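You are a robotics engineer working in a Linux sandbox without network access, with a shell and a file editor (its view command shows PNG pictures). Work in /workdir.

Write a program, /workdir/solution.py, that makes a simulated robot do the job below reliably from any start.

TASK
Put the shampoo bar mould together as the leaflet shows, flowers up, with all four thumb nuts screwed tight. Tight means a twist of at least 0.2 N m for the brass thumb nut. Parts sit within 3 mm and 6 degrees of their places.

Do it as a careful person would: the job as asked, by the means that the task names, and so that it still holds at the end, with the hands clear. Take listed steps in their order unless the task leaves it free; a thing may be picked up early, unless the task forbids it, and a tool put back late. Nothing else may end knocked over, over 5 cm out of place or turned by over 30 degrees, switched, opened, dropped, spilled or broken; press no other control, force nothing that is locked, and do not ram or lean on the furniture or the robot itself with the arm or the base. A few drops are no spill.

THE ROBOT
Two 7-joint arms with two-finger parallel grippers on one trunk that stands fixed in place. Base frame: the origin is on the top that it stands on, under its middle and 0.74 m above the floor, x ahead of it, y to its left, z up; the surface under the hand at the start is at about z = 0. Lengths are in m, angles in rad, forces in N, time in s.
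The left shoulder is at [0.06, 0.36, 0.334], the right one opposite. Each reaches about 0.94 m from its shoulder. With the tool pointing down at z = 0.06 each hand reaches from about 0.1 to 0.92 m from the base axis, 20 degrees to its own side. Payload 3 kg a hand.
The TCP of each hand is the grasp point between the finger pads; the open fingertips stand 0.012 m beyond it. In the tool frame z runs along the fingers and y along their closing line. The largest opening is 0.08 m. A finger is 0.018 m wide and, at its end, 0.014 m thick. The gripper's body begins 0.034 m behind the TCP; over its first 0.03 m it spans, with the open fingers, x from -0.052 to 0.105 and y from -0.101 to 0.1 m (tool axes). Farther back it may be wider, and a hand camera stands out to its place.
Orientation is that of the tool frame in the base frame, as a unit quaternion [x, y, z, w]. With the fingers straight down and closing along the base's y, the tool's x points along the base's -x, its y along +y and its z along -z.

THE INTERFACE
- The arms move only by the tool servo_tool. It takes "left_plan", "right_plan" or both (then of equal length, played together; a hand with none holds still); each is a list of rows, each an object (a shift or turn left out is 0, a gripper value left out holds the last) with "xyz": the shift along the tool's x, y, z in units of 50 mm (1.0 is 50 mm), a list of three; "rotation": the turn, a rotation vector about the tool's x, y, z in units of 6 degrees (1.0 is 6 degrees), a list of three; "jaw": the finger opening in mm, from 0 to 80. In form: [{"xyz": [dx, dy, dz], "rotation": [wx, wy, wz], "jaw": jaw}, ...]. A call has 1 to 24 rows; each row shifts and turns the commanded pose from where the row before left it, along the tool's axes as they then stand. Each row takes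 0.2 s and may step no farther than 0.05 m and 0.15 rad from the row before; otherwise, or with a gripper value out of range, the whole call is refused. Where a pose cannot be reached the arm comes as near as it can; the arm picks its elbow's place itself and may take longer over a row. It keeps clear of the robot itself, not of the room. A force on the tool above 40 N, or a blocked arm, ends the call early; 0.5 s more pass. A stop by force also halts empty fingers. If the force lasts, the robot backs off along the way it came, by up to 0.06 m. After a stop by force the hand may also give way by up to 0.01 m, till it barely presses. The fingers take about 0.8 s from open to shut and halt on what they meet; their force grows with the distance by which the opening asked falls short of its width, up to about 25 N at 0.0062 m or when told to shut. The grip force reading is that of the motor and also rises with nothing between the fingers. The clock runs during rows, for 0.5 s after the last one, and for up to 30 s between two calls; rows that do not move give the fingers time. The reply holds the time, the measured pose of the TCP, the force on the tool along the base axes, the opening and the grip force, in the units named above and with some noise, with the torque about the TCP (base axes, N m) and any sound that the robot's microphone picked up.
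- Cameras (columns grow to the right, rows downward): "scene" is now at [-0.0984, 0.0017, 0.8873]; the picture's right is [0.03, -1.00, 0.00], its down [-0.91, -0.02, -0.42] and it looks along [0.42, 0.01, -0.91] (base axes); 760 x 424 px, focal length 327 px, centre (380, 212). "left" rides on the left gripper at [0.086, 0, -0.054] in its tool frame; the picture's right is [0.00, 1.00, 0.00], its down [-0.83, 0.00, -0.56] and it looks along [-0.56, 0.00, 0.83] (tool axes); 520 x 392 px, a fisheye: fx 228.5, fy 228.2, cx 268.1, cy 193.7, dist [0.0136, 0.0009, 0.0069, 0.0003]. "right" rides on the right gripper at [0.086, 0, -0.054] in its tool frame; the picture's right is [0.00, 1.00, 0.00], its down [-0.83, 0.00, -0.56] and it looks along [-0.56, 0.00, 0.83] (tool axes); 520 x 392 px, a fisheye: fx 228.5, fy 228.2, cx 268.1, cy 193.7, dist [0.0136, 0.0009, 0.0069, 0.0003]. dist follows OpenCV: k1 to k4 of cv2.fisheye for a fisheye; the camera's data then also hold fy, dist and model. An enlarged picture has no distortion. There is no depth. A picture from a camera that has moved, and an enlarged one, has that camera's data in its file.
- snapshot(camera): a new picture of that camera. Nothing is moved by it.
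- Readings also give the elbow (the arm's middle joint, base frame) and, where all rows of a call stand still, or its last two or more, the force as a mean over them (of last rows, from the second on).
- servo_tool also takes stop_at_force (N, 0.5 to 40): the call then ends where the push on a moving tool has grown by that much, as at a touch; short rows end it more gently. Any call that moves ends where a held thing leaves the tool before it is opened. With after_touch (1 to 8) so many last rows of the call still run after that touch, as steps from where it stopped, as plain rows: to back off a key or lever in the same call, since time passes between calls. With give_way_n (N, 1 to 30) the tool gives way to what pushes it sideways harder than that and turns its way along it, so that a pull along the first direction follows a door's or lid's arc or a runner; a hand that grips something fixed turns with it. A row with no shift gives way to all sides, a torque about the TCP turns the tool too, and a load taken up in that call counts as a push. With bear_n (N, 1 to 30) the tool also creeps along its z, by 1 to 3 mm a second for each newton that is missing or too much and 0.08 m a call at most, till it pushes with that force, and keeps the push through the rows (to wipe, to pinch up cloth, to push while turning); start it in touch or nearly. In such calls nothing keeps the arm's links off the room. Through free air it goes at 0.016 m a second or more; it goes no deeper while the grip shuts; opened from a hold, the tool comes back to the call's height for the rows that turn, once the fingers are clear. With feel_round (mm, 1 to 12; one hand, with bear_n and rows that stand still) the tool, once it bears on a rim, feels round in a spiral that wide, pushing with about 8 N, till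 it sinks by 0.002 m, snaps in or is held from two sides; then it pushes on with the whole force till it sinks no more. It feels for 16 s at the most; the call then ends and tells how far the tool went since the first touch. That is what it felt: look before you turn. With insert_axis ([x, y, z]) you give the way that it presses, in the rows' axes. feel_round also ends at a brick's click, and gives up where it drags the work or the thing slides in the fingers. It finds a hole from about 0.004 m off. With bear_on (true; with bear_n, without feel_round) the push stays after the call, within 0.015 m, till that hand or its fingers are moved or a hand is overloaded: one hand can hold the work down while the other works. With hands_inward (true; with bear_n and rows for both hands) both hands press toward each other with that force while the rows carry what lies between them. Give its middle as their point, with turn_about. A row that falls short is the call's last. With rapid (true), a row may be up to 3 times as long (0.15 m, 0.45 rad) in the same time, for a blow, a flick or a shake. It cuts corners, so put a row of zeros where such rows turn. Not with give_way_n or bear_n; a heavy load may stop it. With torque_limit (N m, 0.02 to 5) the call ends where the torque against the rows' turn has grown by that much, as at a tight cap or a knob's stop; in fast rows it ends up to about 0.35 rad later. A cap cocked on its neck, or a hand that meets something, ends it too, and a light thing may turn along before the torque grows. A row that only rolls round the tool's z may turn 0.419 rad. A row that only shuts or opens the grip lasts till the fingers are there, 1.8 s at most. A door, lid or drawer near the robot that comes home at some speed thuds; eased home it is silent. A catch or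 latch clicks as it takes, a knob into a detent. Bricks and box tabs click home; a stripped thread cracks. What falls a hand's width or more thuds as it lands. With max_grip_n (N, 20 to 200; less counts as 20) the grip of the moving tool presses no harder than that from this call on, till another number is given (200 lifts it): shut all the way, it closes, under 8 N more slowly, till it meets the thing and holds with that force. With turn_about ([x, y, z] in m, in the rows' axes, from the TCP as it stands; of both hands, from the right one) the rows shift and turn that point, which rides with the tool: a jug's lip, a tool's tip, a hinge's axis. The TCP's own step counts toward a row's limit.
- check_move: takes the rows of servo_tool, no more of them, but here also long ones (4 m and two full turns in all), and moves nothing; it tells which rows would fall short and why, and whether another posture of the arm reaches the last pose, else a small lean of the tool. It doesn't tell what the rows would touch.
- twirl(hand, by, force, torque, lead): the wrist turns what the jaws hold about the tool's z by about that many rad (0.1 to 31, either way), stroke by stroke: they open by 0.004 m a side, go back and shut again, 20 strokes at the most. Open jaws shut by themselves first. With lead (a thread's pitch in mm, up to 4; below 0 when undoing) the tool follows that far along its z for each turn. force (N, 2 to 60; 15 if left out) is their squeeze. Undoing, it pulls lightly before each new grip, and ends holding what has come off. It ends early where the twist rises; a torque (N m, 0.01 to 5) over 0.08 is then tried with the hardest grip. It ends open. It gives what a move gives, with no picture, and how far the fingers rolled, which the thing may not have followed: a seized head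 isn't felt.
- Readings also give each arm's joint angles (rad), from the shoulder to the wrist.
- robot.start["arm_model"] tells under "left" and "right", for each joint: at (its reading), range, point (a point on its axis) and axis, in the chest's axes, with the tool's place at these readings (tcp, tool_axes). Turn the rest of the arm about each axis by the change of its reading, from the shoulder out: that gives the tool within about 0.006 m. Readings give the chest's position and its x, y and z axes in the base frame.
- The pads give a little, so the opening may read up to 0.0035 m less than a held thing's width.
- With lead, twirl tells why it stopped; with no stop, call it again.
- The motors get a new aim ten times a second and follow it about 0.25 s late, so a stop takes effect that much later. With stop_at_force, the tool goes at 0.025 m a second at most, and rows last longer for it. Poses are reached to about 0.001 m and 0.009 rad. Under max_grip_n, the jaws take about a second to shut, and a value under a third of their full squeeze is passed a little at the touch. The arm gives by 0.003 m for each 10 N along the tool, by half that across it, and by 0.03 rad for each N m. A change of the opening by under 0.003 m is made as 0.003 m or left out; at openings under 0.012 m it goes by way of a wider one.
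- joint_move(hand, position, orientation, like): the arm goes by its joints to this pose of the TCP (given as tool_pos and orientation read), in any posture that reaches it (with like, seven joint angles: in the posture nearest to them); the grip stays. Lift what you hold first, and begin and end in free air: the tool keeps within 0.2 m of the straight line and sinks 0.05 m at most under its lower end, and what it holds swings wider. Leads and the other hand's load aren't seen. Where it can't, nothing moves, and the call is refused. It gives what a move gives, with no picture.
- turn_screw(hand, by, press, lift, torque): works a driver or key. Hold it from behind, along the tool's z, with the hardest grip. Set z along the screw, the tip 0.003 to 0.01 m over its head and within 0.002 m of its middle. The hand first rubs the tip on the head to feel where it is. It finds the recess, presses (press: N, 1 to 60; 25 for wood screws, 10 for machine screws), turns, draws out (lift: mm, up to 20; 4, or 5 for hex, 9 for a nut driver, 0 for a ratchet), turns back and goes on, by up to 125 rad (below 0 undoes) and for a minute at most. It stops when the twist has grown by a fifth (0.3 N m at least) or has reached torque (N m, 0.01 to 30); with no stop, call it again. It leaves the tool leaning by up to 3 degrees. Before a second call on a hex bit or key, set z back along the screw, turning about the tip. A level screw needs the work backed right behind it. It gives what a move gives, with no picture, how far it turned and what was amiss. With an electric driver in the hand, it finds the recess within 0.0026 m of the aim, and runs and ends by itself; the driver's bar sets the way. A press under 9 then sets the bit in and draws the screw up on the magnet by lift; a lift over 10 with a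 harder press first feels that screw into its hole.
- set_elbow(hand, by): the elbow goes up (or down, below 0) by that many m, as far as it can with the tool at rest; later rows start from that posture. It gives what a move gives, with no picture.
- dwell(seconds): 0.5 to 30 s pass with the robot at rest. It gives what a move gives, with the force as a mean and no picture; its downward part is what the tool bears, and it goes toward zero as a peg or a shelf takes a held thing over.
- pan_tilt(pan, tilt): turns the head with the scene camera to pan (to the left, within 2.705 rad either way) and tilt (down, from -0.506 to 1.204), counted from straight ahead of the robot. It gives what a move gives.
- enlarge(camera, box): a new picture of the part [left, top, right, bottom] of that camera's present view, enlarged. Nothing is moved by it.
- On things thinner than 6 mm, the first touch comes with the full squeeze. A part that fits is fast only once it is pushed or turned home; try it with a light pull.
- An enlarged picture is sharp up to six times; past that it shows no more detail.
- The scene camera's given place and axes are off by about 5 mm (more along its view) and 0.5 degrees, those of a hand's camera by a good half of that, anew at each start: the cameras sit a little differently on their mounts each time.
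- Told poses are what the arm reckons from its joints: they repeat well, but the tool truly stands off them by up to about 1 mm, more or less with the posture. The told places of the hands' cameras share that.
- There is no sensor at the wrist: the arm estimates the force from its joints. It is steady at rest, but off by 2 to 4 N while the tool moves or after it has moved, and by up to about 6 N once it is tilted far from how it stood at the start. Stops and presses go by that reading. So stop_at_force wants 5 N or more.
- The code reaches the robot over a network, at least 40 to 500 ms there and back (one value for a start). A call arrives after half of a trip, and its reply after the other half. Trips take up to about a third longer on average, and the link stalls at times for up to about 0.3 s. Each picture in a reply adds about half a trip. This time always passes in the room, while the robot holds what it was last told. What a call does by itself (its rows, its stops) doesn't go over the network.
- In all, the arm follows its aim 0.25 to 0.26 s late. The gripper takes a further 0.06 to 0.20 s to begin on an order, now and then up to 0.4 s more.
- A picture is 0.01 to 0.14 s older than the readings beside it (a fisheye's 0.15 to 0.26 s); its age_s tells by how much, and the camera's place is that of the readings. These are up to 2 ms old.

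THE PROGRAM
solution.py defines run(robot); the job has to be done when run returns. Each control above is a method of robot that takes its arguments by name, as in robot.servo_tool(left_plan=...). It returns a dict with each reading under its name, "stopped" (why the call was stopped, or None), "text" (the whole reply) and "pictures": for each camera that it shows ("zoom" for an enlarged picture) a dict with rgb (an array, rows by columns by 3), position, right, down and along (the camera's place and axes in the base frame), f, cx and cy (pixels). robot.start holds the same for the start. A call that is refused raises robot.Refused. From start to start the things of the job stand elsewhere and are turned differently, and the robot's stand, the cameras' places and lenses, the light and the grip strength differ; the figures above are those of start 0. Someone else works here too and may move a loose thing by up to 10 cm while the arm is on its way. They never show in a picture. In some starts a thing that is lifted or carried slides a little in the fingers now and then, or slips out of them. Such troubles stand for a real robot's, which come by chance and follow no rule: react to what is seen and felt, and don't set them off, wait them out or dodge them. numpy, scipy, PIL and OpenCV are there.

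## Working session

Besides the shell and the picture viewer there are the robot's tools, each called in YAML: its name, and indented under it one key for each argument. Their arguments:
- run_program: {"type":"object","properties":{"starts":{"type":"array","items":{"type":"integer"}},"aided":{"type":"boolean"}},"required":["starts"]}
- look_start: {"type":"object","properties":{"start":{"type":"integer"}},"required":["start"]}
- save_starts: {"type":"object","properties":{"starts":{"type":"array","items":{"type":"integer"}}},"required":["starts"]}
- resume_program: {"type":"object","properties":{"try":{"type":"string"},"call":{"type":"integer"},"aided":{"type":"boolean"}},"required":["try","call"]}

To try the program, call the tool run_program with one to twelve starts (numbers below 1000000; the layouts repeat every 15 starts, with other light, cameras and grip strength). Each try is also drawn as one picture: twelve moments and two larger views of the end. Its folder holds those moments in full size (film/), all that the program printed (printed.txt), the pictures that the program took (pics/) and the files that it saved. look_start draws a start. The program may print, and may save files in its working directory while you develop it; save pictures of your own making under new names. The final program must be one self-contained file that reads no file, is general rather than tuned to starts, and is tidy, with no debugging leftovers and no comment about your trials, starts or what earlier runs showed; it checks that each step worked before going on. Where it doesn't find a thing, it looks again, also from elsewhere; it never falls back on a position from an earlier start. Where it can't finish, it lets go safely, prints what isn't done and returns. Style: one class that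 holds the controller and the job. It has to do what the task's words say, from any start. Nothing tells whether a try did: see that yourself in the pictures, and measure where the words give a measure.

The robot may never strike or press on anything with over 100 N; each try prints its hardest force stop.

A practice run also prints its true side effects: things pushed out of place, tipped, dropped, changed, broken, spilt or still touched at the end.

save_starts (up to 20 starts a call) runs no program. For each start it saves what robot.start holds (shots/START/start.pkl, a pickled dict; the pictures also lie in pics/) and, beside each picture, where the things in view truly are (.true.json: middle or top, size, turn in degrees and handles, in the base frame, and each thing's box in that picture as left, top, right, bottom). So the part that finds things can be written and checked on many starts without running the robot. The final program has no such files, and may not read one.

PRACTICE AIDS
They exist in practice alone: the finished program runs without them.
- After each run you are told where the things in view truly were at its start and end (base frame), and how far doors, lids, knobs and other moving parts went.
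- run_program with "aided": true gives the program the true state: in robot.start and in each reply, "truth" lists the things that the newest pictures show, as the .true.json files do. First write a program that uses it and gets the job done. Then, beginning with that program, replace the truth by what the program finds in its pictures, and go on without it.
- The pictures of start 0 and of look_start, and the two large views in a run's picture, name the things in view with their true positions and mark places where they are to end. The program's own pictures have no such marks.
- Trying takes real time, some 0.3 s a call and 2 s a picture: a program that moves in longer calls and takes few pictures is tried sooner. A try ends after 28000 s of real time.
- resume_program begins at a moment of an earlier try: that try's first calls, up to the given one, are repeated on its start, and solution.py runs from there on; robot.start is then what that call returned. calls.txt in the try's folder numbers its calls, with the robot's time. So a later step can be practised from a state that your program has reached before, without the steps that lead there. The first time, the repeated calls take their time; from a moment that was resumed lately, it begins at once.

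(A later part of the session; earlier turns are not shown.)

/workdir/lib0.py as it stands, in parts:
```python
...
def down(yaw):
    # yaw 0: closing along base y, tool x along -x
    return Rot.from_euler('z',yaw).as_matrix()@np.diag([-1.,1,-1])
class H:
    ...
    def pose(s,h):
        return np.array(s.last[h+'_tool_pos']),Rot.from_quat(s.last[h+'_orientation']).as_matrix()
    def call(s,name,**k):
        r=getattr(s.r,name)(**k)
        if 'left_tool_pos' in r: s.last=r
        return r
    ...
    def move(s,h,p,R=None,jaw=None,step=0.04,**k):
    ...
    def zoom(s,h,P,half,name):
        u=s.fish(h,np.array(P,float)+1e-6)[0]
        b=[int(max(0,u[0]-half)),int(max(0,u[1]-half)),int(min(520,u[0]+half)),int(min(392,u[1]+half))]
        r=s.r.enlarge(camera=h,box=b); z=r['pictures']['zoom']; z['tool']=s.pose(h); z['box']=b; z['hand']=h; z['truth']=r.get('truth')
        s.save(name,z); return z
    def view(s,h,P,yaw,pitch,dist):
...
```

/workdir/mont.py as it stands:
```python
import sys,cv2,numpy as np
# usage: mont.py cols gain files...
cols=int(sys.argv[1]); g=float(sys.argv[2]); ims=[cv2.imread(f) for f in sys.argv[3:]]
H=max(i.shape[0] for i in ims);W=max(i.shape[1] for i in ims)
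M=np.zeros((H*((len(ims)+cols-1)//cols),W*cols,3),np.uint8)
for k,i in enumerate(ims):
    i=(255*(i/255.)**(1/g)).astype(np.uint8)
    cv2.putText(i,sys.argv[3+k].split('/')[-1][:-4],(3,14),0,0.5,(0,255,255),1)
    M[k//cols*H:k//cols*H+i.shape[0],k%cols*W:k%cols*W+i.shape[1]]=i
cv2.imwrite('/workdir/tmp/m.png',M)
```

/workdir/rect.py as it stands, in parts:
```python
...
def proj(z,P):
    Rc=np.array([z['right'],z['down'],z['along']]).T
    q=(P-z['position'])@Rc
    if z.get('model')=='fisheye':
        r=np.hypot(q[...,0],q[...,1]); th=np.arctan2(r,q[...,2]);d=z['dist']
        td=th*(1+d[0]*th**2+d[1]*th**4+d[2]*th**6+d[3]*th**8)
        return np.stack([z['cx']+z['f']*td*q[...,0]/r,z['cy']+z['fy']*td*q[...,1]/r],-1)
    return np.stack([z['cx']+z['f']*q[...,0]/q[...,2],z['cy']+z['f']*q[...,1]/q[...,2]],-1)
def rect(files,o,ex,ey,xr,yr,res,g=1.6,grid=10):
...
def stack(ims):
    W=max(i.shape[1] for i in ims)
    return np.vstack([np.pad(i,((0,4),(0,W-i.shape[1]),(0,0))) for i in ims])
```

View /workdir/tmp/m.png

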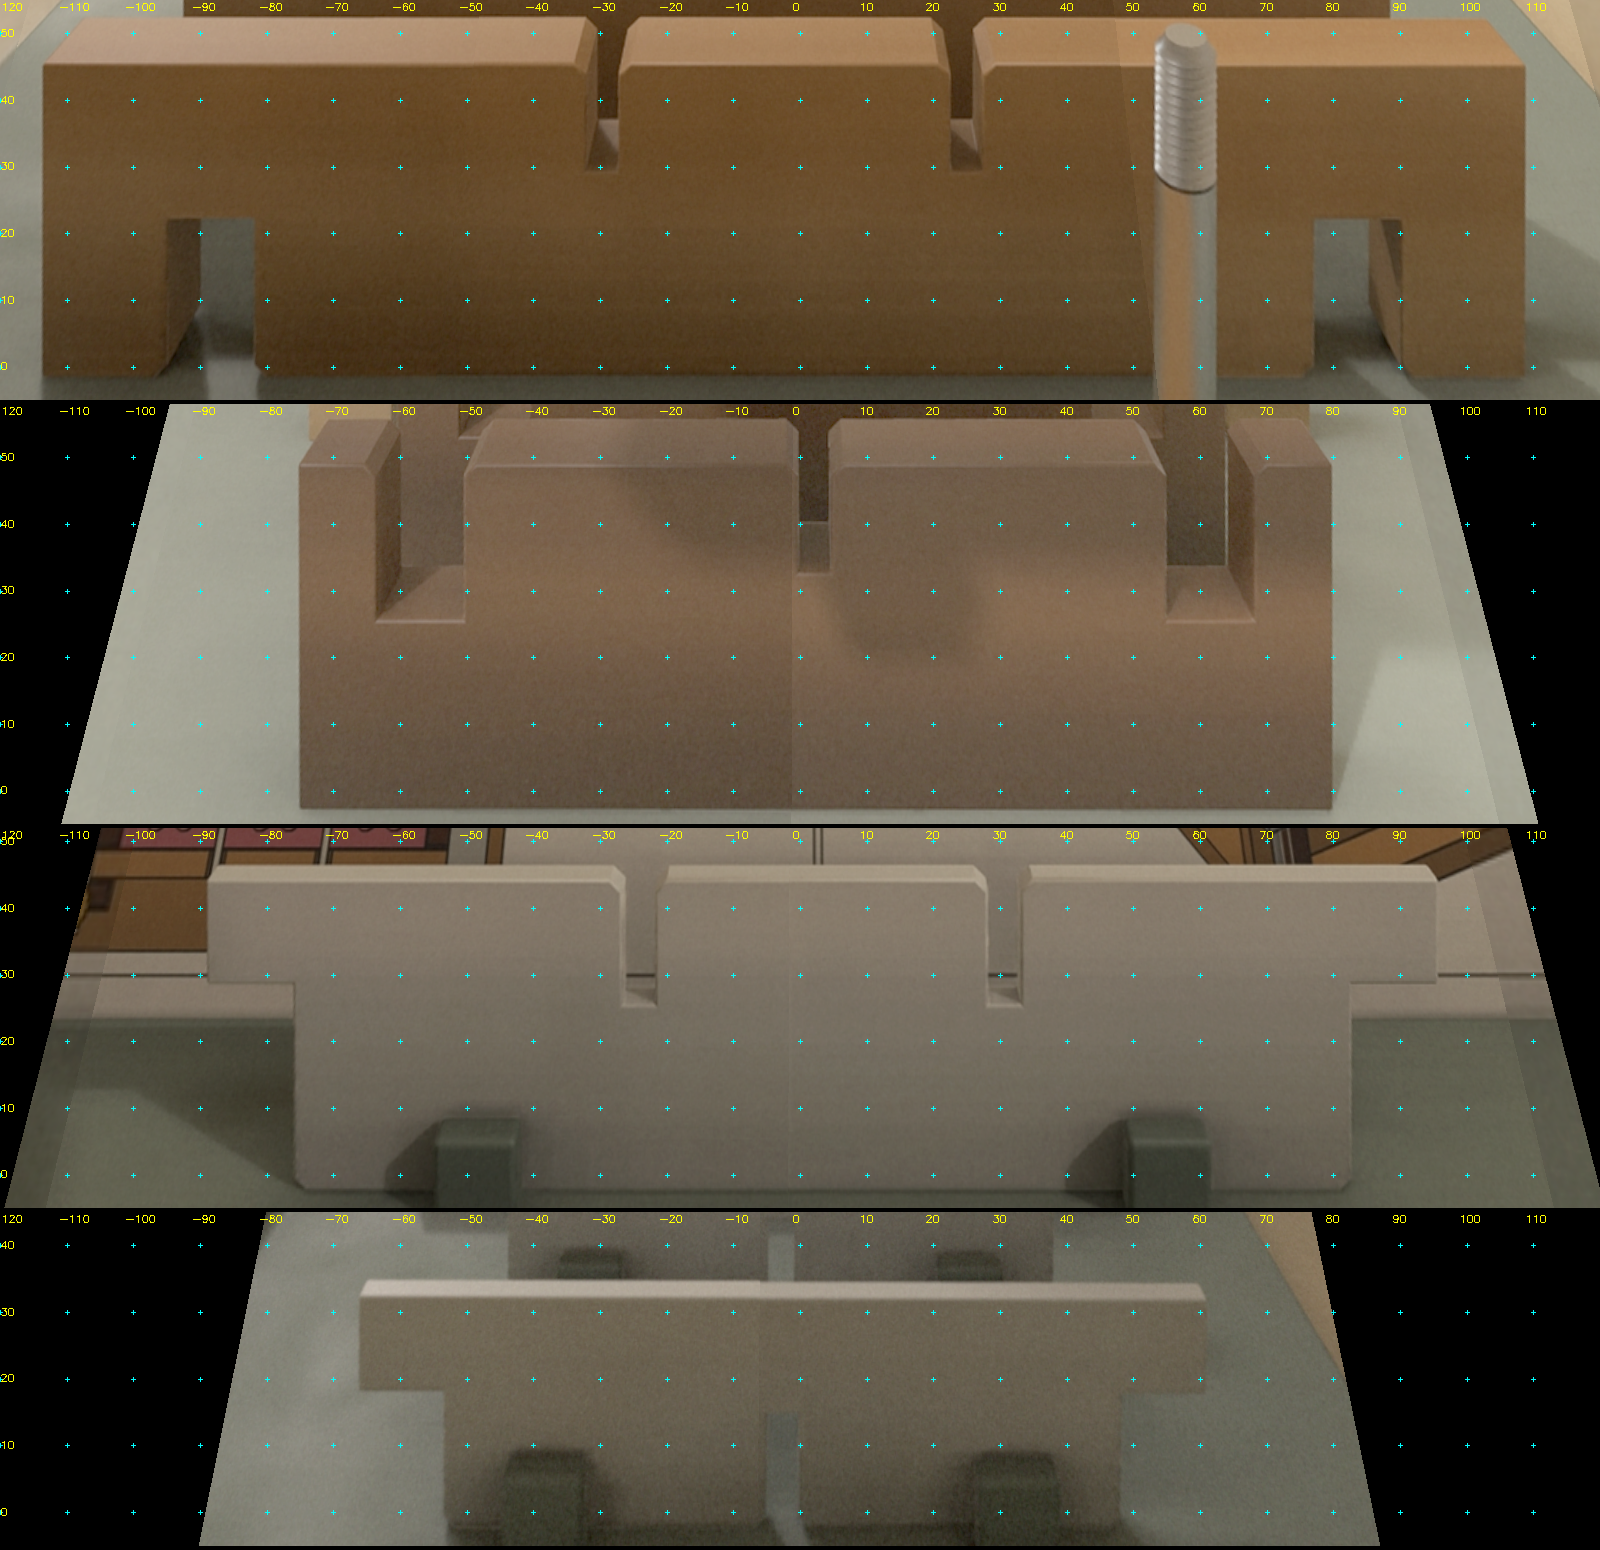

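```bash
cd /workdir; cat lib0.py > solution.py; cat >> solution.py <<'EOF'
def run(robot):
    h=H(robot)
    D=np.radians
    np.set_printoptions(precision=4,suppress=True,linewidth=200)
    def show(t,hh='left'):
        p,R=h.pose(hh); print(t,h.last['time'],p*1000,np.degrees(Rot.from_matrix(R@down(0).T).as_rotvec()),h.last[hh+'_contact_force'],h.last[hh+'_grip_width'],h.last[hh+'_grip_force'])
    h.move('right',[0.40,-0.35,0.33],down(0))
    h.move('left',[0.37,0.11,0.2],down(0)); show('arrive')
    for i in range(3): h.call('dwell',seconds=0.5); show('dwell')
    for d in [[0,0,0],[0,0,0],[.2,0,0],[.2,0,0],[.2,0,0],[-.2,0,0],[-.2,0,0],[-.2,0,0],[0,.5,0],[0,.5,0],[0,-.5,0],[0,-.5,0],[0,0,20],[0,0,-20],[0,0,1],[0,0,-1]]:
        h.call('servo_tool',left_plan=[{'xyz':[x/50 for x in d]}]); show(str(d))
    for d in [[0,0,.2],[0,0,.2],[0,0,-.2],[0,0,-.2],[0,.2,0],[0,-.2,0],[.2,0,0],[-.2,0,0]]:
        h.call('servo_tool',left_plan=[{'rotation':[x/6 for x in d]}]); show('rot'+str(d))
    k=0
    B=np.array([0.333,0.11,0.024])
    for yaw,pitch,dist in [(0,0,0.30),(90,0,0.30),(-90,0,0.3),(0,-20,0.25),(-45,-10,0.36),(170,-10,0.33)]:
        h.view('left',B,D(yaw),D(pitch),dist)
        h.zoom('left',B,120,f'b{k}')
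        if k in (3,):
            for j,o in enumerate([[.055,.08,0],[-.055,.08,0],[.055,-.08,0],[-.055,-.08,0]]): h.zoom('left',B+o,55,f'bb{j}')
        k+=1
    h.move('left',[0.37,0.11,0.2],down(D(80)))
    h.move('left',[0.37,0.11,0.2],down(0))
    for j in [80,50,26,12,0]:
        h.call('servo_tool',left_plan=[{'jaw':j}]); show('jaw')
        h.zoom('left',h.pose('left')[0]+[0,0,0.01],60 if j<30 else 130,f'j{j}')
    h.move('left',[0.37,0.4,0.3],down(0),jaw=80)
    for k,(yaw,pitch,dist) in enumerate([(0,0,0.30),(90,0,0.30),(0,-20,0.25),(45,-10,0.36),(-90,0,0.3)]):
        h.view('right',B,D(yaw),D(pitch),dist)
        h.zoom('right',B,120,f'c{k}')
    h.move('right',[0.37,-0.1,0.25],down(0))
    h.view('right',[0.428,-0.07,0.018],0,D(-20),0.22); h.zoom('right',[0.428,-0.07,0.018],90,'p0')
    h.view('right',[0.308,-0.15,0.02],0,D(-20),0.22); h.zoom('right',[0.308,-0.15,0.02],100,'bar0'); h.zoom('right',[0.308,-0.08,0.02],33,'bar1');h.zoom('right',[0.245,-0.097,0.02],33,'nut0')
    print(robot.check_move(right_plan=[{'xyz':[5,-1,3]}]))
EOF
```

```text
(no output)
```

run_program:
  starts: [12]
  aided: true

```text
start 12: the program ran to its end; ended at 103 s after 90 calls; force stops 2, the hardest at 48 N; side effects: none; picture: runs/005_start12/film.png
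truly, at the start (base frame, m): mould base middle [0.333, 0.11, 0.053], turned -90.0 degrees; flower plate middle [0.428, -0.07, 0.013], turned 0.0 degrees; short wall middle [0.368, 0.372, 0.034], turned 0.0 degrees; long wall middle [0.368, 0.28, 0.031], turned 0.0 degrees; short divider middle [0.428, -0.205, 0.026], turned 0.0 degrees; clamp bar middle [0.368, 0.468, 0.014], turned 0.0 degrees; flower plate middle [0.428, -0.148, 0.013], turned 0.0 degrees; short wall middle [0.368, 0.418, 0.034], turned 0.0 degrees; long wall middle [0.368, 0.326, 0.031], turned 0.0 degrees; short divider middle [0.428, -0.252, 0.026], turned 0.0 degrees; clamp bar middle [0.308, -0.15, 0.014], turned -90.0 degrees; long divider middle [0.493, 0.11, 0.031], turned -90.0 degrees; brass thumb nut middle [0.163, 0.019, 0.007], turned 158.0 degrees; brass thumb nut middle [0.245, -0.097, 0.015], turned -44.0 degrees; brass thumb nut middle [0.199, -0.254, 0.009], turned -53.0 degrees; brass thumb nut middle [0.273, -0.32, 0.007], turned -60.0 degrees
truly, at the end (base frame, m): mould base middle [0.333, 0.11, 0.053], turned -90.0 degrees; flower plate middle [0.428, -0.07, 0.013], turned 0.0 degrees; short wall middle [0.368, 0.372, 0.034], turned 0.0 degrees; long wall middle [0.368, 0.28, 0.031], turned 0.0 degrees; short divider middle [0.428, -0.205, 0.026], turned 0.0 degrees; clamp bar middle [0.368, 0.468, 0.014], turned 0.0 degrees; flower plate middle [0.428, -0.148, 0.013], turned 0.0 degrees; short wall middle [0.368, 0.418, 0.034], turned 0.0 degrees; long wall middle [0.368, 0.326, 0.031], turned 0.0 degrees; short divider middle [0.428, -0.252, 0.026], turned 0.0 degrees; clamp bar middle [0.308, -0.15, 0.014], turned -90.0 degrees; long divider middle [0.493,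 0.11, 0.031], turned -90.0 degrees; brass thumb nut middle [0.163, 0.019, 0.007], turned 158.0 degrees; brass thumb nut middle [0.245, -0.097, 0.015], turned -44.0 degrees; brass thumb nut middle [0.199, -0.254, 0.009], turned -53.0 degrees; brass thumb nut middle [0.273, -0.32, 0.007], turned -60.0 degrees
d (1 is at the shoulder); short by 0.142 m and 0.0 rad; no clear posture reaches the last pose from here; it does with the tool turned by [-0.489, 0.0, 0.175] rad about the base axes)', 'truth': [{'name': 'mould base', 'centre': [0.333, 0.11, 0.053], 'size': [0.236, 0.19, 0.09], 'yaw': -90.0, 'tilt': 0, 'foot_top_z': [0.008, 0.098]}, {'name': 'flower plate', 'centre': [0.428, -0.07, 0.013], 'size': [0.156, 0.048, 0.01], 'yaw': 0.0, 'tilt': 0, 'foot_top_z': [0.008, 0.018]}, {'name': 'short wall', 'centre': [0.368, 0.372, 0.034], 'size': [0.152, 0.012, 0.051], 'yaw': 0.0, 'tilt': 0, 'foot_top_z': [0.008, 0.059]}, {'name': 'long wall', 'centre': [0.368, 0.28, 0.031], 'size': [0.22, 0.012, 0.046], 'yaw': 0.0, 'tilt': 0, 'foot_top_z': [0.008, 0.055]}, {'name': 'short divider', 'centre': [0.428, -0.205, 0.026], 'size': [0.128, 0.004, 0.035], 'yaw': 0.0, 'tilt': 0, 'foot_top_z': [0.008, 0.043]}, {'name': 'clamp bar', 'centre': [0.368, 0.468, 0.014], 'size': [0.176, 0.02, 0.012], 'yaw': 0.0, 'tilt': 0, 'foot_top_z': [0.008, 0.02]}, {'name': 'flower plate', 'centre': [0.428, -0.148, 0.013], 'size': [0.156, 0.048, 0.01], 'yaw': 0.0, 'tilt': 0, 'foot_top_z': [0.008, 0.018]}, {'name': 'short wall', 'centre': [0.368, 0.418, 0.034], 'size': [0.152, 0.012, 0.051], 'yaw': 0.0, 'tilt': 0, 'foot_top_z': [0.008, 0.059]}, {'name': 'long wall', 'centre': [0.368, 0.326, 0.031], 'size': [0.22, 0.012, 0.046], 'yaw': 0.0, 'tilt': 0, 'foot_top_z': [0.008, 0.055]}, {'name': 'short divider', 'centre':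 [0.428, -0.252, 0.026], 'size': [0.128, 0.004, 0.035], 'yaw': 0.0, 'tilt': 0, 'foot_top_z': [0.008, 0.043]}, {'name': 'clamp bar', 'centre': [0.308, -0.15, 0.014], 'size': [0.176, 0.02, 0.012], 'yaw': -90.0, 'tilt': 0, 'foot_top_z': [0.008, 0.02]}, {'name': 'long divider', 'centre': [0.493, 0.11, 0.031], 'size': [0.182, 0.004, 0.046], 'yaw': -90.0, 'tilt': 0, 'foot_top_z': [0.008, 0.054]}, {'name': 'brass thumb nut', 'centre': [0.163, 0.019, 0.007], 'size': [0.026, 0.025, 0.014], 'yaw': 158.0, 'tilt': 0, 'foot_top_z': [0.0, 0.014]}, {'name': 'brass thumb nut', 'centre': [0.245, -0.097, 0.015], 'size': [0.026, 0.025, 0.014], 'yaw': -44.0, 'tilt': 0, 'foot_top_z': [0.008, 0.022]}, {'name': 'brass thumb nut', 'centre': [0.199, -0.254, 0.009], 'size': [0.026, 0.025, 0.014], 'yaw': -53.0, 'tilt': 16, 'foot_top_z': [-0.003, 0.02]}, {'name': 'brass thumb nut', 'centre': [0.273, -0.32, 0.007], 'size': [0.026, 0.025, 0.014], 'yaw': -60.0, 'tilt': 0, 'foot_top_z': [0.0, 0.014]}], 'pictures': {}}
```

save_starts:
  starts: [15,18,29,1004]

```text
shots/15: start.pkl, pics/000_scene.true.json, pics/000_right.true.json, pics/000_left.true.json
shots/18: start.pkl, pics/000_scene.true.json, pics/000_right.true.json, pics/000_left.true.json
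shots/29: start.pkl, pics/000_scene.true.json, pics/000_right.true.json, pics/000_left.true.json
shots/1004: start.pkl, pics/000_scene.true.json, pics/000_right.true.json, pics/000_left.true.json
```

```bash
cd /workdir; cut -c1-900 runs/005_start12/printed.txt; python3 -c "
import json,pickle
for s in [15,18,29,1004]:
    d=json.load(open(f'shots/{s}/pics/000_scene.true.json'))
    st=pickle.load(open(f'shots/{s}/start.pkl','rb'))
    print('START',s,st['left_tool_pos'],st['head pan, tilt'],st['pictures']['scene']['f'],[(t['centre'],t['yaw']) for t in d['things'] if t['name'] in('mould base','long wall','brass thumb nut')])
"; cd runs/005_start12;  python3 ../../mont.py 4 1.4 b[0-5].png c[0-4].png j{80,26,0}.png p0.png nut0.png; python3 -c "
import cv2
a=cv2.imread('/workdir/tmp/m.png');cv2.imwrite('/workdir/tmp/m.png',cv2.resize(a,None,fx=.7,fy=.7,interpolation=cv2.INTER_AREA))"
```

```text
arrive 4.3 [369.2 110.1 200.2] [ 0.     -0.2292  0.1146] [1.2, -1.5, 0.0] 0.08 0.1
dwell 5.5 [369.8 110.2 200.2] [0.     0.     0.1146] [1.1, -1.5, -0.1] 0.08 0.0
dwell 6.7 [369.8 110.2 200.3] [0.     0.     0.1146] [1.2, -1.6, -0.1] 0.08 0.1
dwell 8.0 [369.8 110.2 200.2] [0.     0.     0.1146] [1.2, -1.6, 0.0] 0.08 0.0
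[0, 0, 0] 8.9 [369.8 110.2 200.2] [0.     0.     0.1146] [1.1, -1.7, -0.1] 0.08 0.1
[0, 0, 0] 9.8 [369.8 110.2 200.2] [0.     0.     0.1146] [1.2, -1.7, -0.2] 0.08 0.0
[0.2, 0, 0] 10.7 [369.8 110.2 200.2] [0.     0.     0.1146] [1.2, -1.7, -0.2] 0.08 0.1
[0.2, 0, 0] 11.6 [369.8 110.2 200.2] [0.     0.     0.1146] [1.2, -1.5, -0.1] 0.08 0.0
[0.2, 0, 0] 12.4 [368.8 110.3 200.3] [0. 0. 0.] [1.1, -1.3, 0.2] 0.08 0.1
[-0.2, 0, 0] 13.4 [368.9 110.3 200.3] [0.     0.     0.1146] [1.1, -1.3, 0.3] 0.08 0.0
[-0.2, 0, 0] 14.3 [369.9 110.3 200.4] [0.     0.     0.1146] [0.9, -1.4, -0.1] 0.08 0.0
[-0.2, 0, 0] 15.2 [369.8 110.3 200.4] [0.     0.     0.1146] [0.8, -1.5, -0.1] 0.08 0.1
[0, 0.5, 0] 16.1 [369.8 110.3 200.4] [0.     0.     0.1146] [0.8, -1.4, -0.2] 0.08 0.0
[0, 0.5, 0] 17.0 [370.  111.2 200.3] [0.     0.     0.1146] [1.1, -2.2, 0.0] 0.08 0.1
[0, -0.5, 0] 17.9 [369.8 110.2 200. ] [0. 0. 0.] [1.4, -1.6, 0.1] 0.08 0.0
[0, -0.5, 0] 18.8 [369.8 110.3 200. ] [0.     0.     0.1146] [1.3, -1.6, 0.1] 0.08 0.0
[0, 0, 20] 19.7 [369.2 110.  180.8] [0.     0.     0.1146] [1.3, -0.5, 1.2] 0.08 0.1
[0, 0, -20] 20.6 [369.5 109.5 200.6] [0. 0. 0.] [1.9, 0.3, 2.0] 0.08 0.0
[0, 0, 1] 21.5 [369.6 109.5 199.2] [0.     0.     0.1146] [1.4, 0.0, 3.0] 0.08 0.1
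[0, 0, -1] 22.4 [369.6 109.4 200.3] [0.     0.     0.1146] [1.2, -0.2, 2.6] 0.08 0.0
rot[0, 0, 0.2] 23.3 [369.8 110.5 200.4] [ 0.      0.     -0.4584] [1.6, -0.5, 2.8] 0.08 0.1
rot[0, 0, 0.2] 24.2 [369.8 110.  200.3] [ 0.      0.     -0.3438] [1.5, -0.6, 2.9] 0.08 0.1
rot[0, 0, -0.2] 25.2 [369.8 110.  200.3] [ 0.      0.     -0.3438] [1.5, -0.5, 2.8] 0.08 0.1
rot[0, 0, -0.2] 26.1 [369.8 110.1 200.3] [0.     0.     0.1146] [1.2, -1.2, 2.8] 0.08 0.1
rot[0, 0.2, 0] 27.0 [369.8 110.  200.3] [0. 0. 0.] [1.2, -1.1, 2.8] 0.08 0.1
rot[0, -0.2, 0] 27.9 [369.8 110.  200.3] [0. 0. 0.] [1.2, -1.1, 2.8] 0.08 0.1
rot[0.2, 0, 0] 28.8 [369.8 110.  200.3] [0.     0.     0.1146] [1.2, -1.2, 2.8] 0.08 0.1
rot[-0.2, 0, 0] 29.7 [369.8 110.  200.3] [0.     0.     0.1146] [1.2, -1.1, 2.8] 0.08 0.1
view [0.2503 0.11   0.2181]
[-0.      0.0008  0.0003]
view [0.333  0.0273 0.2181]
[-0.0005 -0.0005  0.0007]
view [0.333  0.1927 0.2181]
[-0.0003 -0.0007 -0.0006]
view [0.334  0.11   0.1862]
[0.0001 0.     0.0002]
view [0.2819 0.1611 0.2842]
[-0.0007  0.0003 -0.0004]
view [0.3921 0.0996 0.2569]
[ 0.0007  0.0008 -0.0004]
jaw 67.2 [368.5 108.4 200.6] [ 0.      0.     58.5657] [-1.0, 0.5, 1.6] 0.08 0.0
jaw 68.8 [368.5 108.4 200.6] [ 0.      0.     58.5657] [-1.1, 0.4, 1.6] 0.05 0.0
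jaw 70.4 [368.5 108.4 200.5] [ 0.      0.     58.5657] [-1.0, 0.3, 1.6] 0.026 0.0
jaw 71.8 [368.5 108.4 200.5] [ 0.      0.     58.5657] [-1.2, 0.5, 1.9] 0.012 0.0
jaw 73.2 [368.5 108.4 200.5] [ 0.      0.     58.5657] [-1.1, 0.5, 1.7] 0.0 27.8
view [0.2503 0.11   0.2181]
stopped stopped in row 11 (left hand): the force on the tool passed its limit at 48 N (the readings are from after the stop) (hand on the other arm); the commanded pose is now the measured one
[ 0.0416 -0.1301  0.0316]
view [0.333  0.0273 0.2181]
[ 0.002  -0.0072  0.0079]
view [0.334  0.11   0.1862]
stopped stopped in row 2 (right hand): the force on the tool passed its limit at 47 N (the readings are from after the stop) (hand on the other arm); the commanded pose is now the measured one
[ 0.0016 -0.0894  0.0394]
view [0.2819 0.0589 0.2842]
[ 0.0281 -0.0203 -0.0307]
view [0.333  0.1927 0.2181]
[-0.023  -0.1541  0.0354]
view [ 0.4363 -0.07    0.1511]
[-0.0002 -0.0002 -0.0007]
view [ 0.3163 -0.15    0.1531]
[ 0.0002  0.0004 -0.    ]
{'stopped': None, 'text': 'right hand would fall short: row 1 (row 1: joint 4 at its end (1 is at the shoulder); short by 0.142 m and 0.0 rad; no clear posture reaches the last pose from here; it does with the tool turned by [-0.489, 0.0, 0.175] rad about the base axes)', 'right hand would fall short': 'row 1 (row 1: joint 4 at its end (1 is at the shoulder); short by 0.142 m and 0.0 rad; no clear posture reaches the last pose from here; it does with the tool turned by [-0.489, 0.0, 0.175] rad about the base axes)', 'truth': [{'name': 'mould base', 'centre': [0.333, 0.11, 0.053], 'size': [0.236, 0.19, 0.09], 'yaw': -90.0, 'tilt': 0, 'foot_top_z': [0.008, 0.098]}, {'name': 'flower plate', 'centre': [0.428, -0.07, 0.013], 'size': [0.156, 0.048, 0.01], 'yaw': 0.0, 'tilt': 0, 'foot_top_z':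 [0.008, 0.018]}, {'name': 'short wall', 'centre': [0.368, 0.372, 0.034], 'size': [0.152, 0.012, 0.051],
START 15 [0.5048, 0.1729, 0.2904] [0.326, 1.089] 273.2 [([0.307, 0.104, 0.053], 167.0), ([0.368, 0.28, 0.031], 0.0), ([0.368, 0.326, 0.031], 0.0), ([0.269, -0.045, 0.015], -5.0), ([0.121, -0.136, 0.007], 20.0), ([0.24, -0.32, 0.007], 108.0), ([0.125, -0.241, 0.007], 83.0)]
START 18 [0.6444, 0.2578, 0.3264] [0.183, 1.127] 294.3 [([0.271, 0.143, 0.053], -48.0), ([0.458, 0.096, 0.031], 96.0), ([0.368, 0.326, 0.031], 0.0), ([0.135, -0.047, 0.007], -92.0), ([0.214, -0.125, 0.015], 72.0), ([0.251, -0.285, 0.015], -4.0), ([0.213, -0.191, 0.015], -146.0)]
START 29 [0.5862, 0.2235, 0.2614] [0.293, 1.138] 300.0 [([0.321, 0.132, 0.053], -162.0), ([0.368, 0.28, 0.031], 0.0), ([0.357, 0.306, 0.031], 180.0), ([0.125, 0.001, 0.007], -98.0), ([0.198, -0.152, 0.009], 90.0), ([0.144, -0.198, 0.007], 68.0), ([0.294, -0.238, 0.015], -159.0)]
START 1004 [0.5391, 0.1847, 0.2698] [0.068, 1.148] 326.3 [([0.321, 0.132, 0.053], -162.0), ([0.368, 0.28, 0.031], 0.0), ([0.357, 0.306, 0.031], 180.0), ([0.125, 0.001, 0.007], -98.0), ([0.198, -0.152, 0.009], 90.0), ([0.144, -0.198, 0.007], 68.0), ([0.294, -0.238, 0.015], -159.0)]
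```

View /workdir/tmp/m.png

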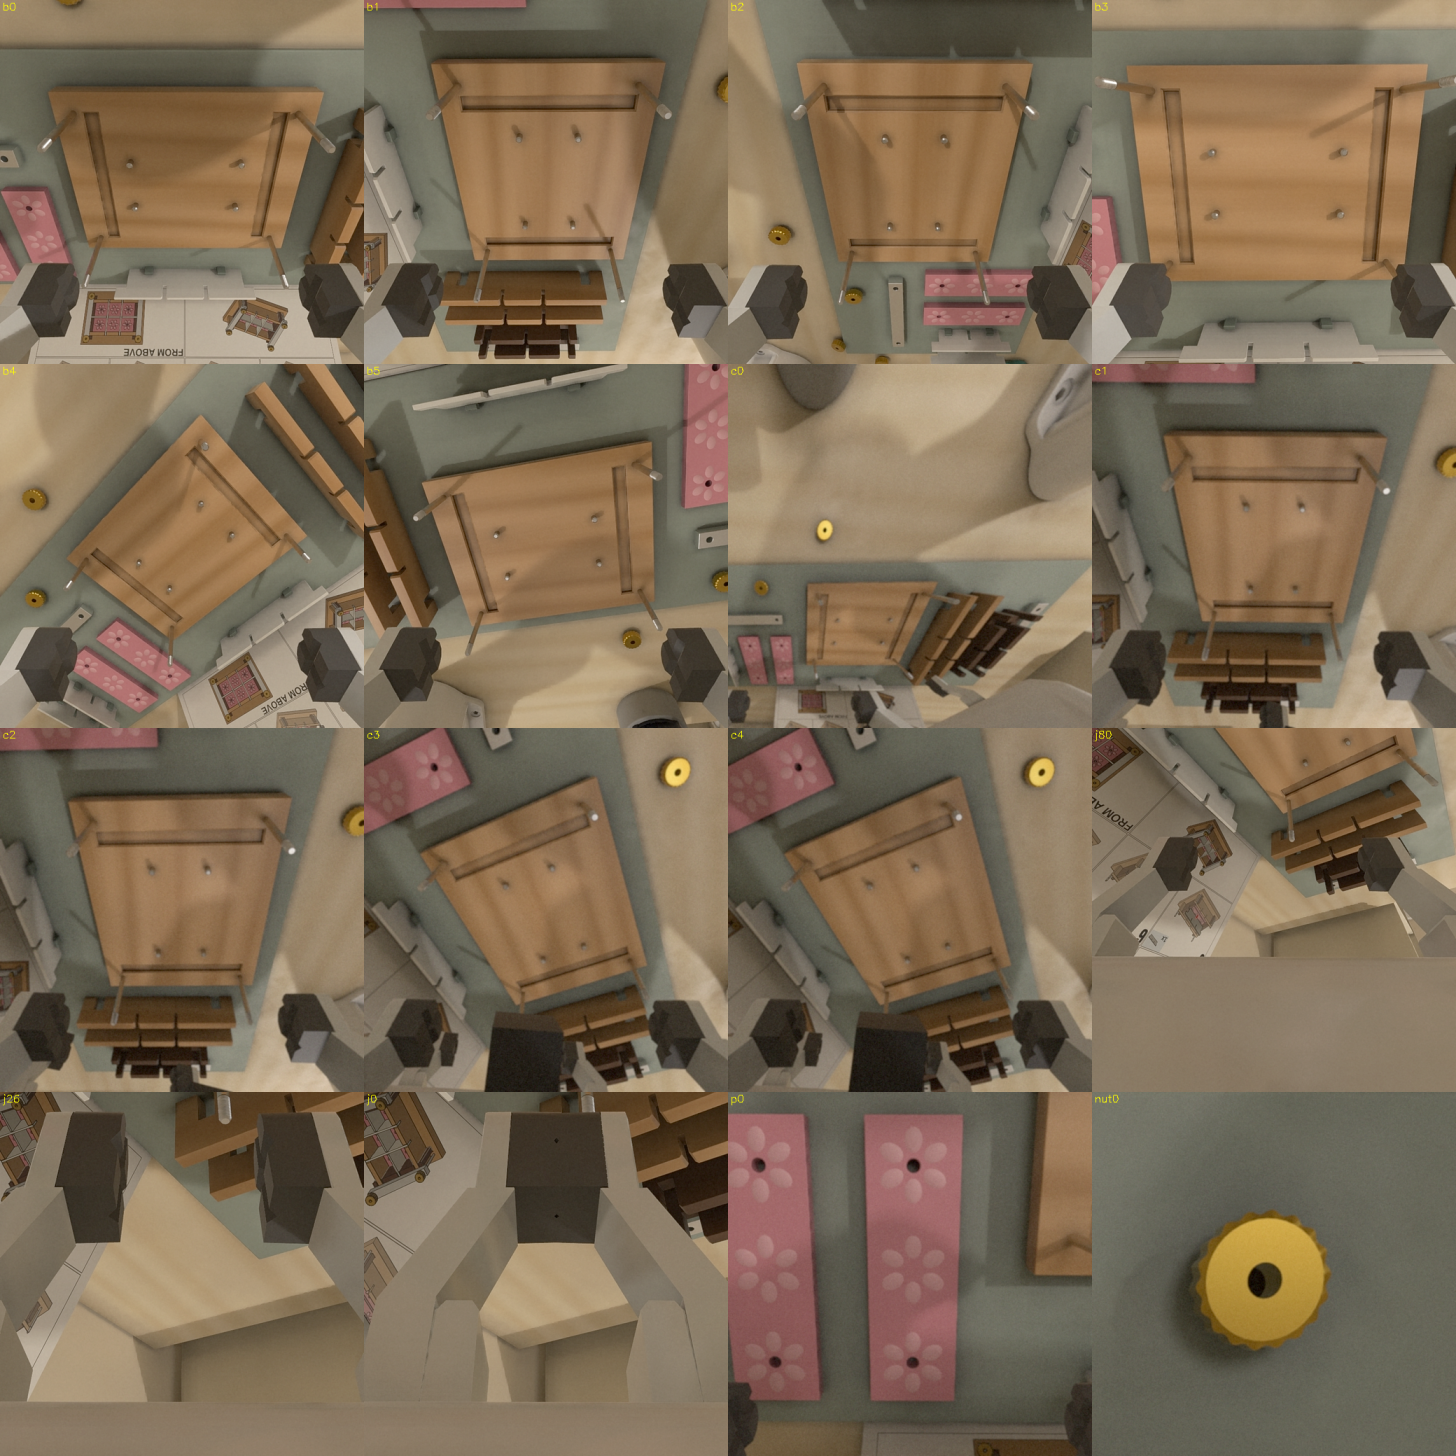

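```bash
cd /workdir; python3 -c "
from rect import *
d='runs/005_start12/'
F=lambda *n:[d+x+'.pkl' for x in n]
a=rect(F('b3','bb0','bb1','bb2','bb3'),[0.333,0.11,0.024],[0,1,0],[-1,0,0],(-125,125),(-100,100),0.17,1.3)
cv2.imwrite('tmp/m.png',a)
a=rect(F('p0'),[0.428,-0.07,0.018],[1,0,0],[0,1,0],(-95,95),(-30,30),0.15,1.3)
b=rect(F('bar0','bar1'),[0.308,-0.15,0.02],[0,1,0],[-1,0,0],(-95,95),(-18,18),0.15,1.3)
c=rect(F('nut0'),[0.245,-0.097,0.022],[0,1,0],[-1,0,0],(-20,20),(-20,20),0.1,1.3,5)
cv2.imwrite('tmp/m2.png',stack([a,b,c]))
"
```

```text
(no output)
```

View /workdir/tmp/m.png

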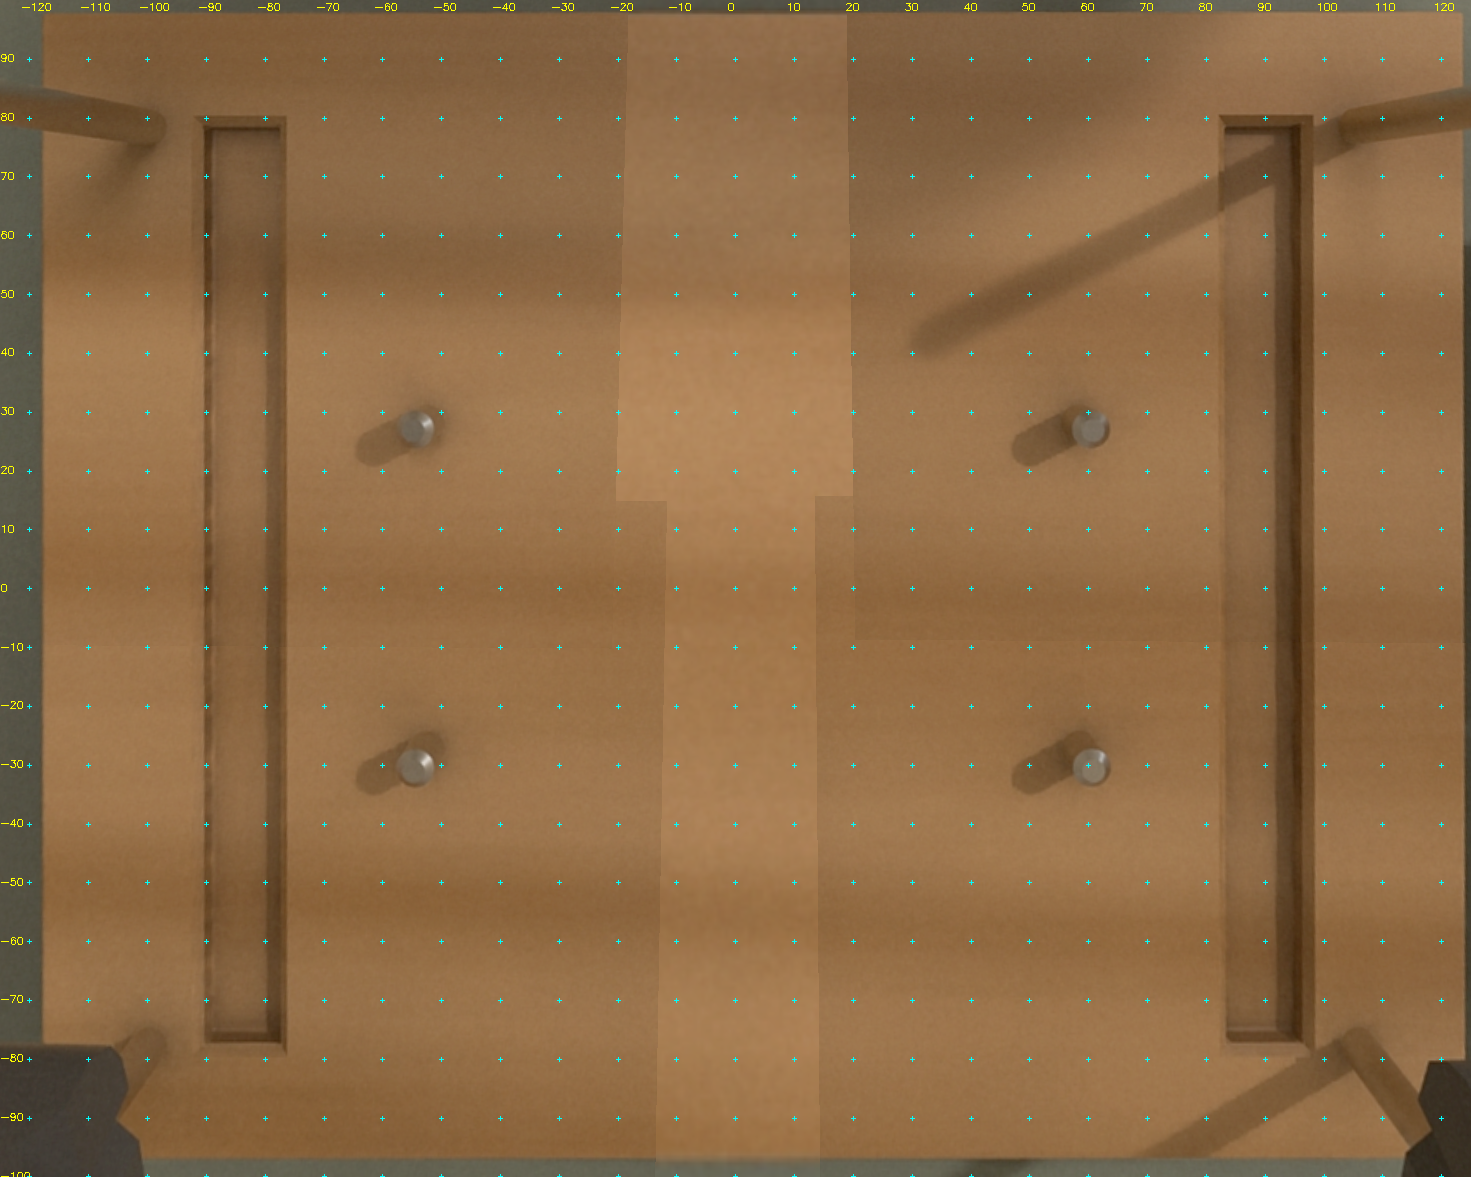

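View /workdir/tmp/m2.png

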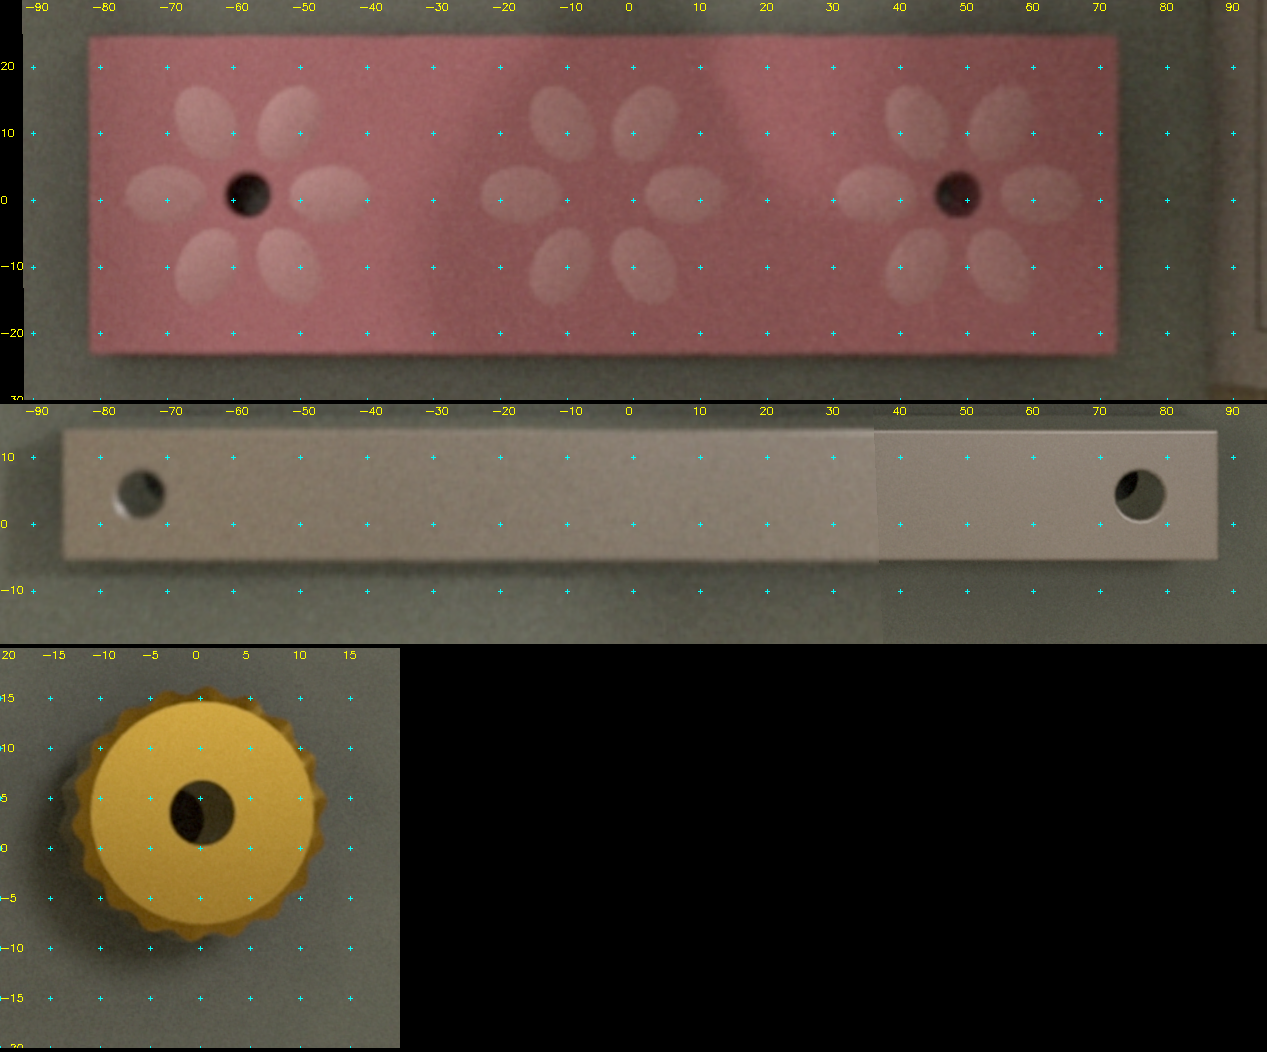

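```bash
cd /workdir; cat > t1.py <<'EOF'
from rect import *
from scipy.optimize import minimize
np.set_printoptions(precision=4,suppress=True,linewidth=200)
for s in [0,1,2,3,4,12]:
    st=pickle.load(open(f'shots/{s}/start.pkl','rb'))
    for h in ['left','right']:
        z=st['pictures'][h]; am=st['arm_model'][h]
        R=np.array(am['tool_axes']).T; p=np.array(st[h+'_tool_pos'])
        print(s,h,R.T@(z['position']-p),R.T@z['right'],R.T@z['along'])
# leaflet
st=pickle.load(open('shots/12/start.pkl','rb'))
A=st['pictures']['scene'];B=pickle.load(open('runs/004_start12/ld0.pkl','rb'));C=st['pictures']['left']
best=[]
for x0 in np.arange(0.51,0.56,0.002):
  for a in np.radians(np.arange(20,70,1.5)):
    xs=np.arange(-0.12,0.12,0.003);ys=np.arange(0.03,0.22,0.003)
    P=np.array([x0,0.1,0])+xs[None,:,None]*np.array([0,1,0])+ys[:,None,None]*np.array([np.cos(a),0,np.sin(a)])
    I=[]
    for z in (A,C):
        u=proj(z,P).astype(np.float32)-.5
        i=cv2.remap(z['rgb'],u[...,0],u[...,1],1).astype(float).mean(-1); i-=cv2.GaussianBlur(i,(0,0),4); I.append(i.ravel())
    best.append((np.corrcoef(*I)[0,1],x0,np.degrees(a)))
best.sort(reverse=True);print(np.array(best[:6]))
_,x0,a=best[0];a=np.radians(a)
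cv2.imwrite('tmp/m.png',np.hstack([rect([z],[x0,0.1,0],[0,-1,0],[np.cos(a),0,np.sin(a)],(-250,250),(-30,400),0.8,1.3,50) for z in (A,C)]))
EOF
python3 t1.py
```

```text
0 left [ 0.0866 -0.0001 -0.054 ] [-0.0013  1.      0.0005] [-0.5621 -0.0011  0.8271]
0 right [ 0.0858 -0.0016 -0.0541] [-0.0012  1.      0.0004] [-0.5621 -0.0011  0.8271]
1 left [ 0.0862  0.0004 -0.0538] [-0.0009  1.      0.0001] [-0.5617 -0.0006  0.8273]
1 right [ 0.0874 -0.0001 -0.054 ] [-0.001   1.      0.0001] [-0.5615 -0.0005  0.8274]
2 left [ 0.0859 -0.0003 -0.0539] [-0.0009  1.     -0.0006] [-0.5619  0.      0.8272]
2 right [ 0.0846 -0.0001 -0.0542] [-0.0011  1.     -0.0005] [-0.562  -0.0003  0.8271]
3 left [ 0.0868  0.0008 -0.0538] [ 0.0001  1.     -0.0006] [-0.5614  0.0005  0.8275]
3 right [ 0.0878  0.0002 -0.0542] [ 0.0003  1.     -0.0006] [-0.5615  0.0007  0.8274]
4 left [ 0.0861 -0.0003 -0.054 ] [ 0.001   1.     -0.0004] [-0.5607  0.0009  0.828 ]
4 right [ 0.0852 -0.0004 -0.0542] [ 0.0007  1.     -0.0002] [-0.5608  0.0006  0.828 ]
12 left [ 0.0864  0.0004 -0.0544] [ 0.0012  1.     -0.0002] [-0.562   0.0009  0.8272]
12 right [ 0.0879  0.0005 -0.0538] [ 0.0011  1.     -0.0001] [-0.5619  0.0007  0.8272]
[[ 0.6261  0.526  59.    ]
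 [ 0.6218  0.53   60.5   ]
 [ 0.6177  0.532  60.5   ]
 [ 0.6128  0.522  57.5   ]
 [ 0.6125  0.528  59.    ]
 [ 0.6075  0.518  56.    ]]
```

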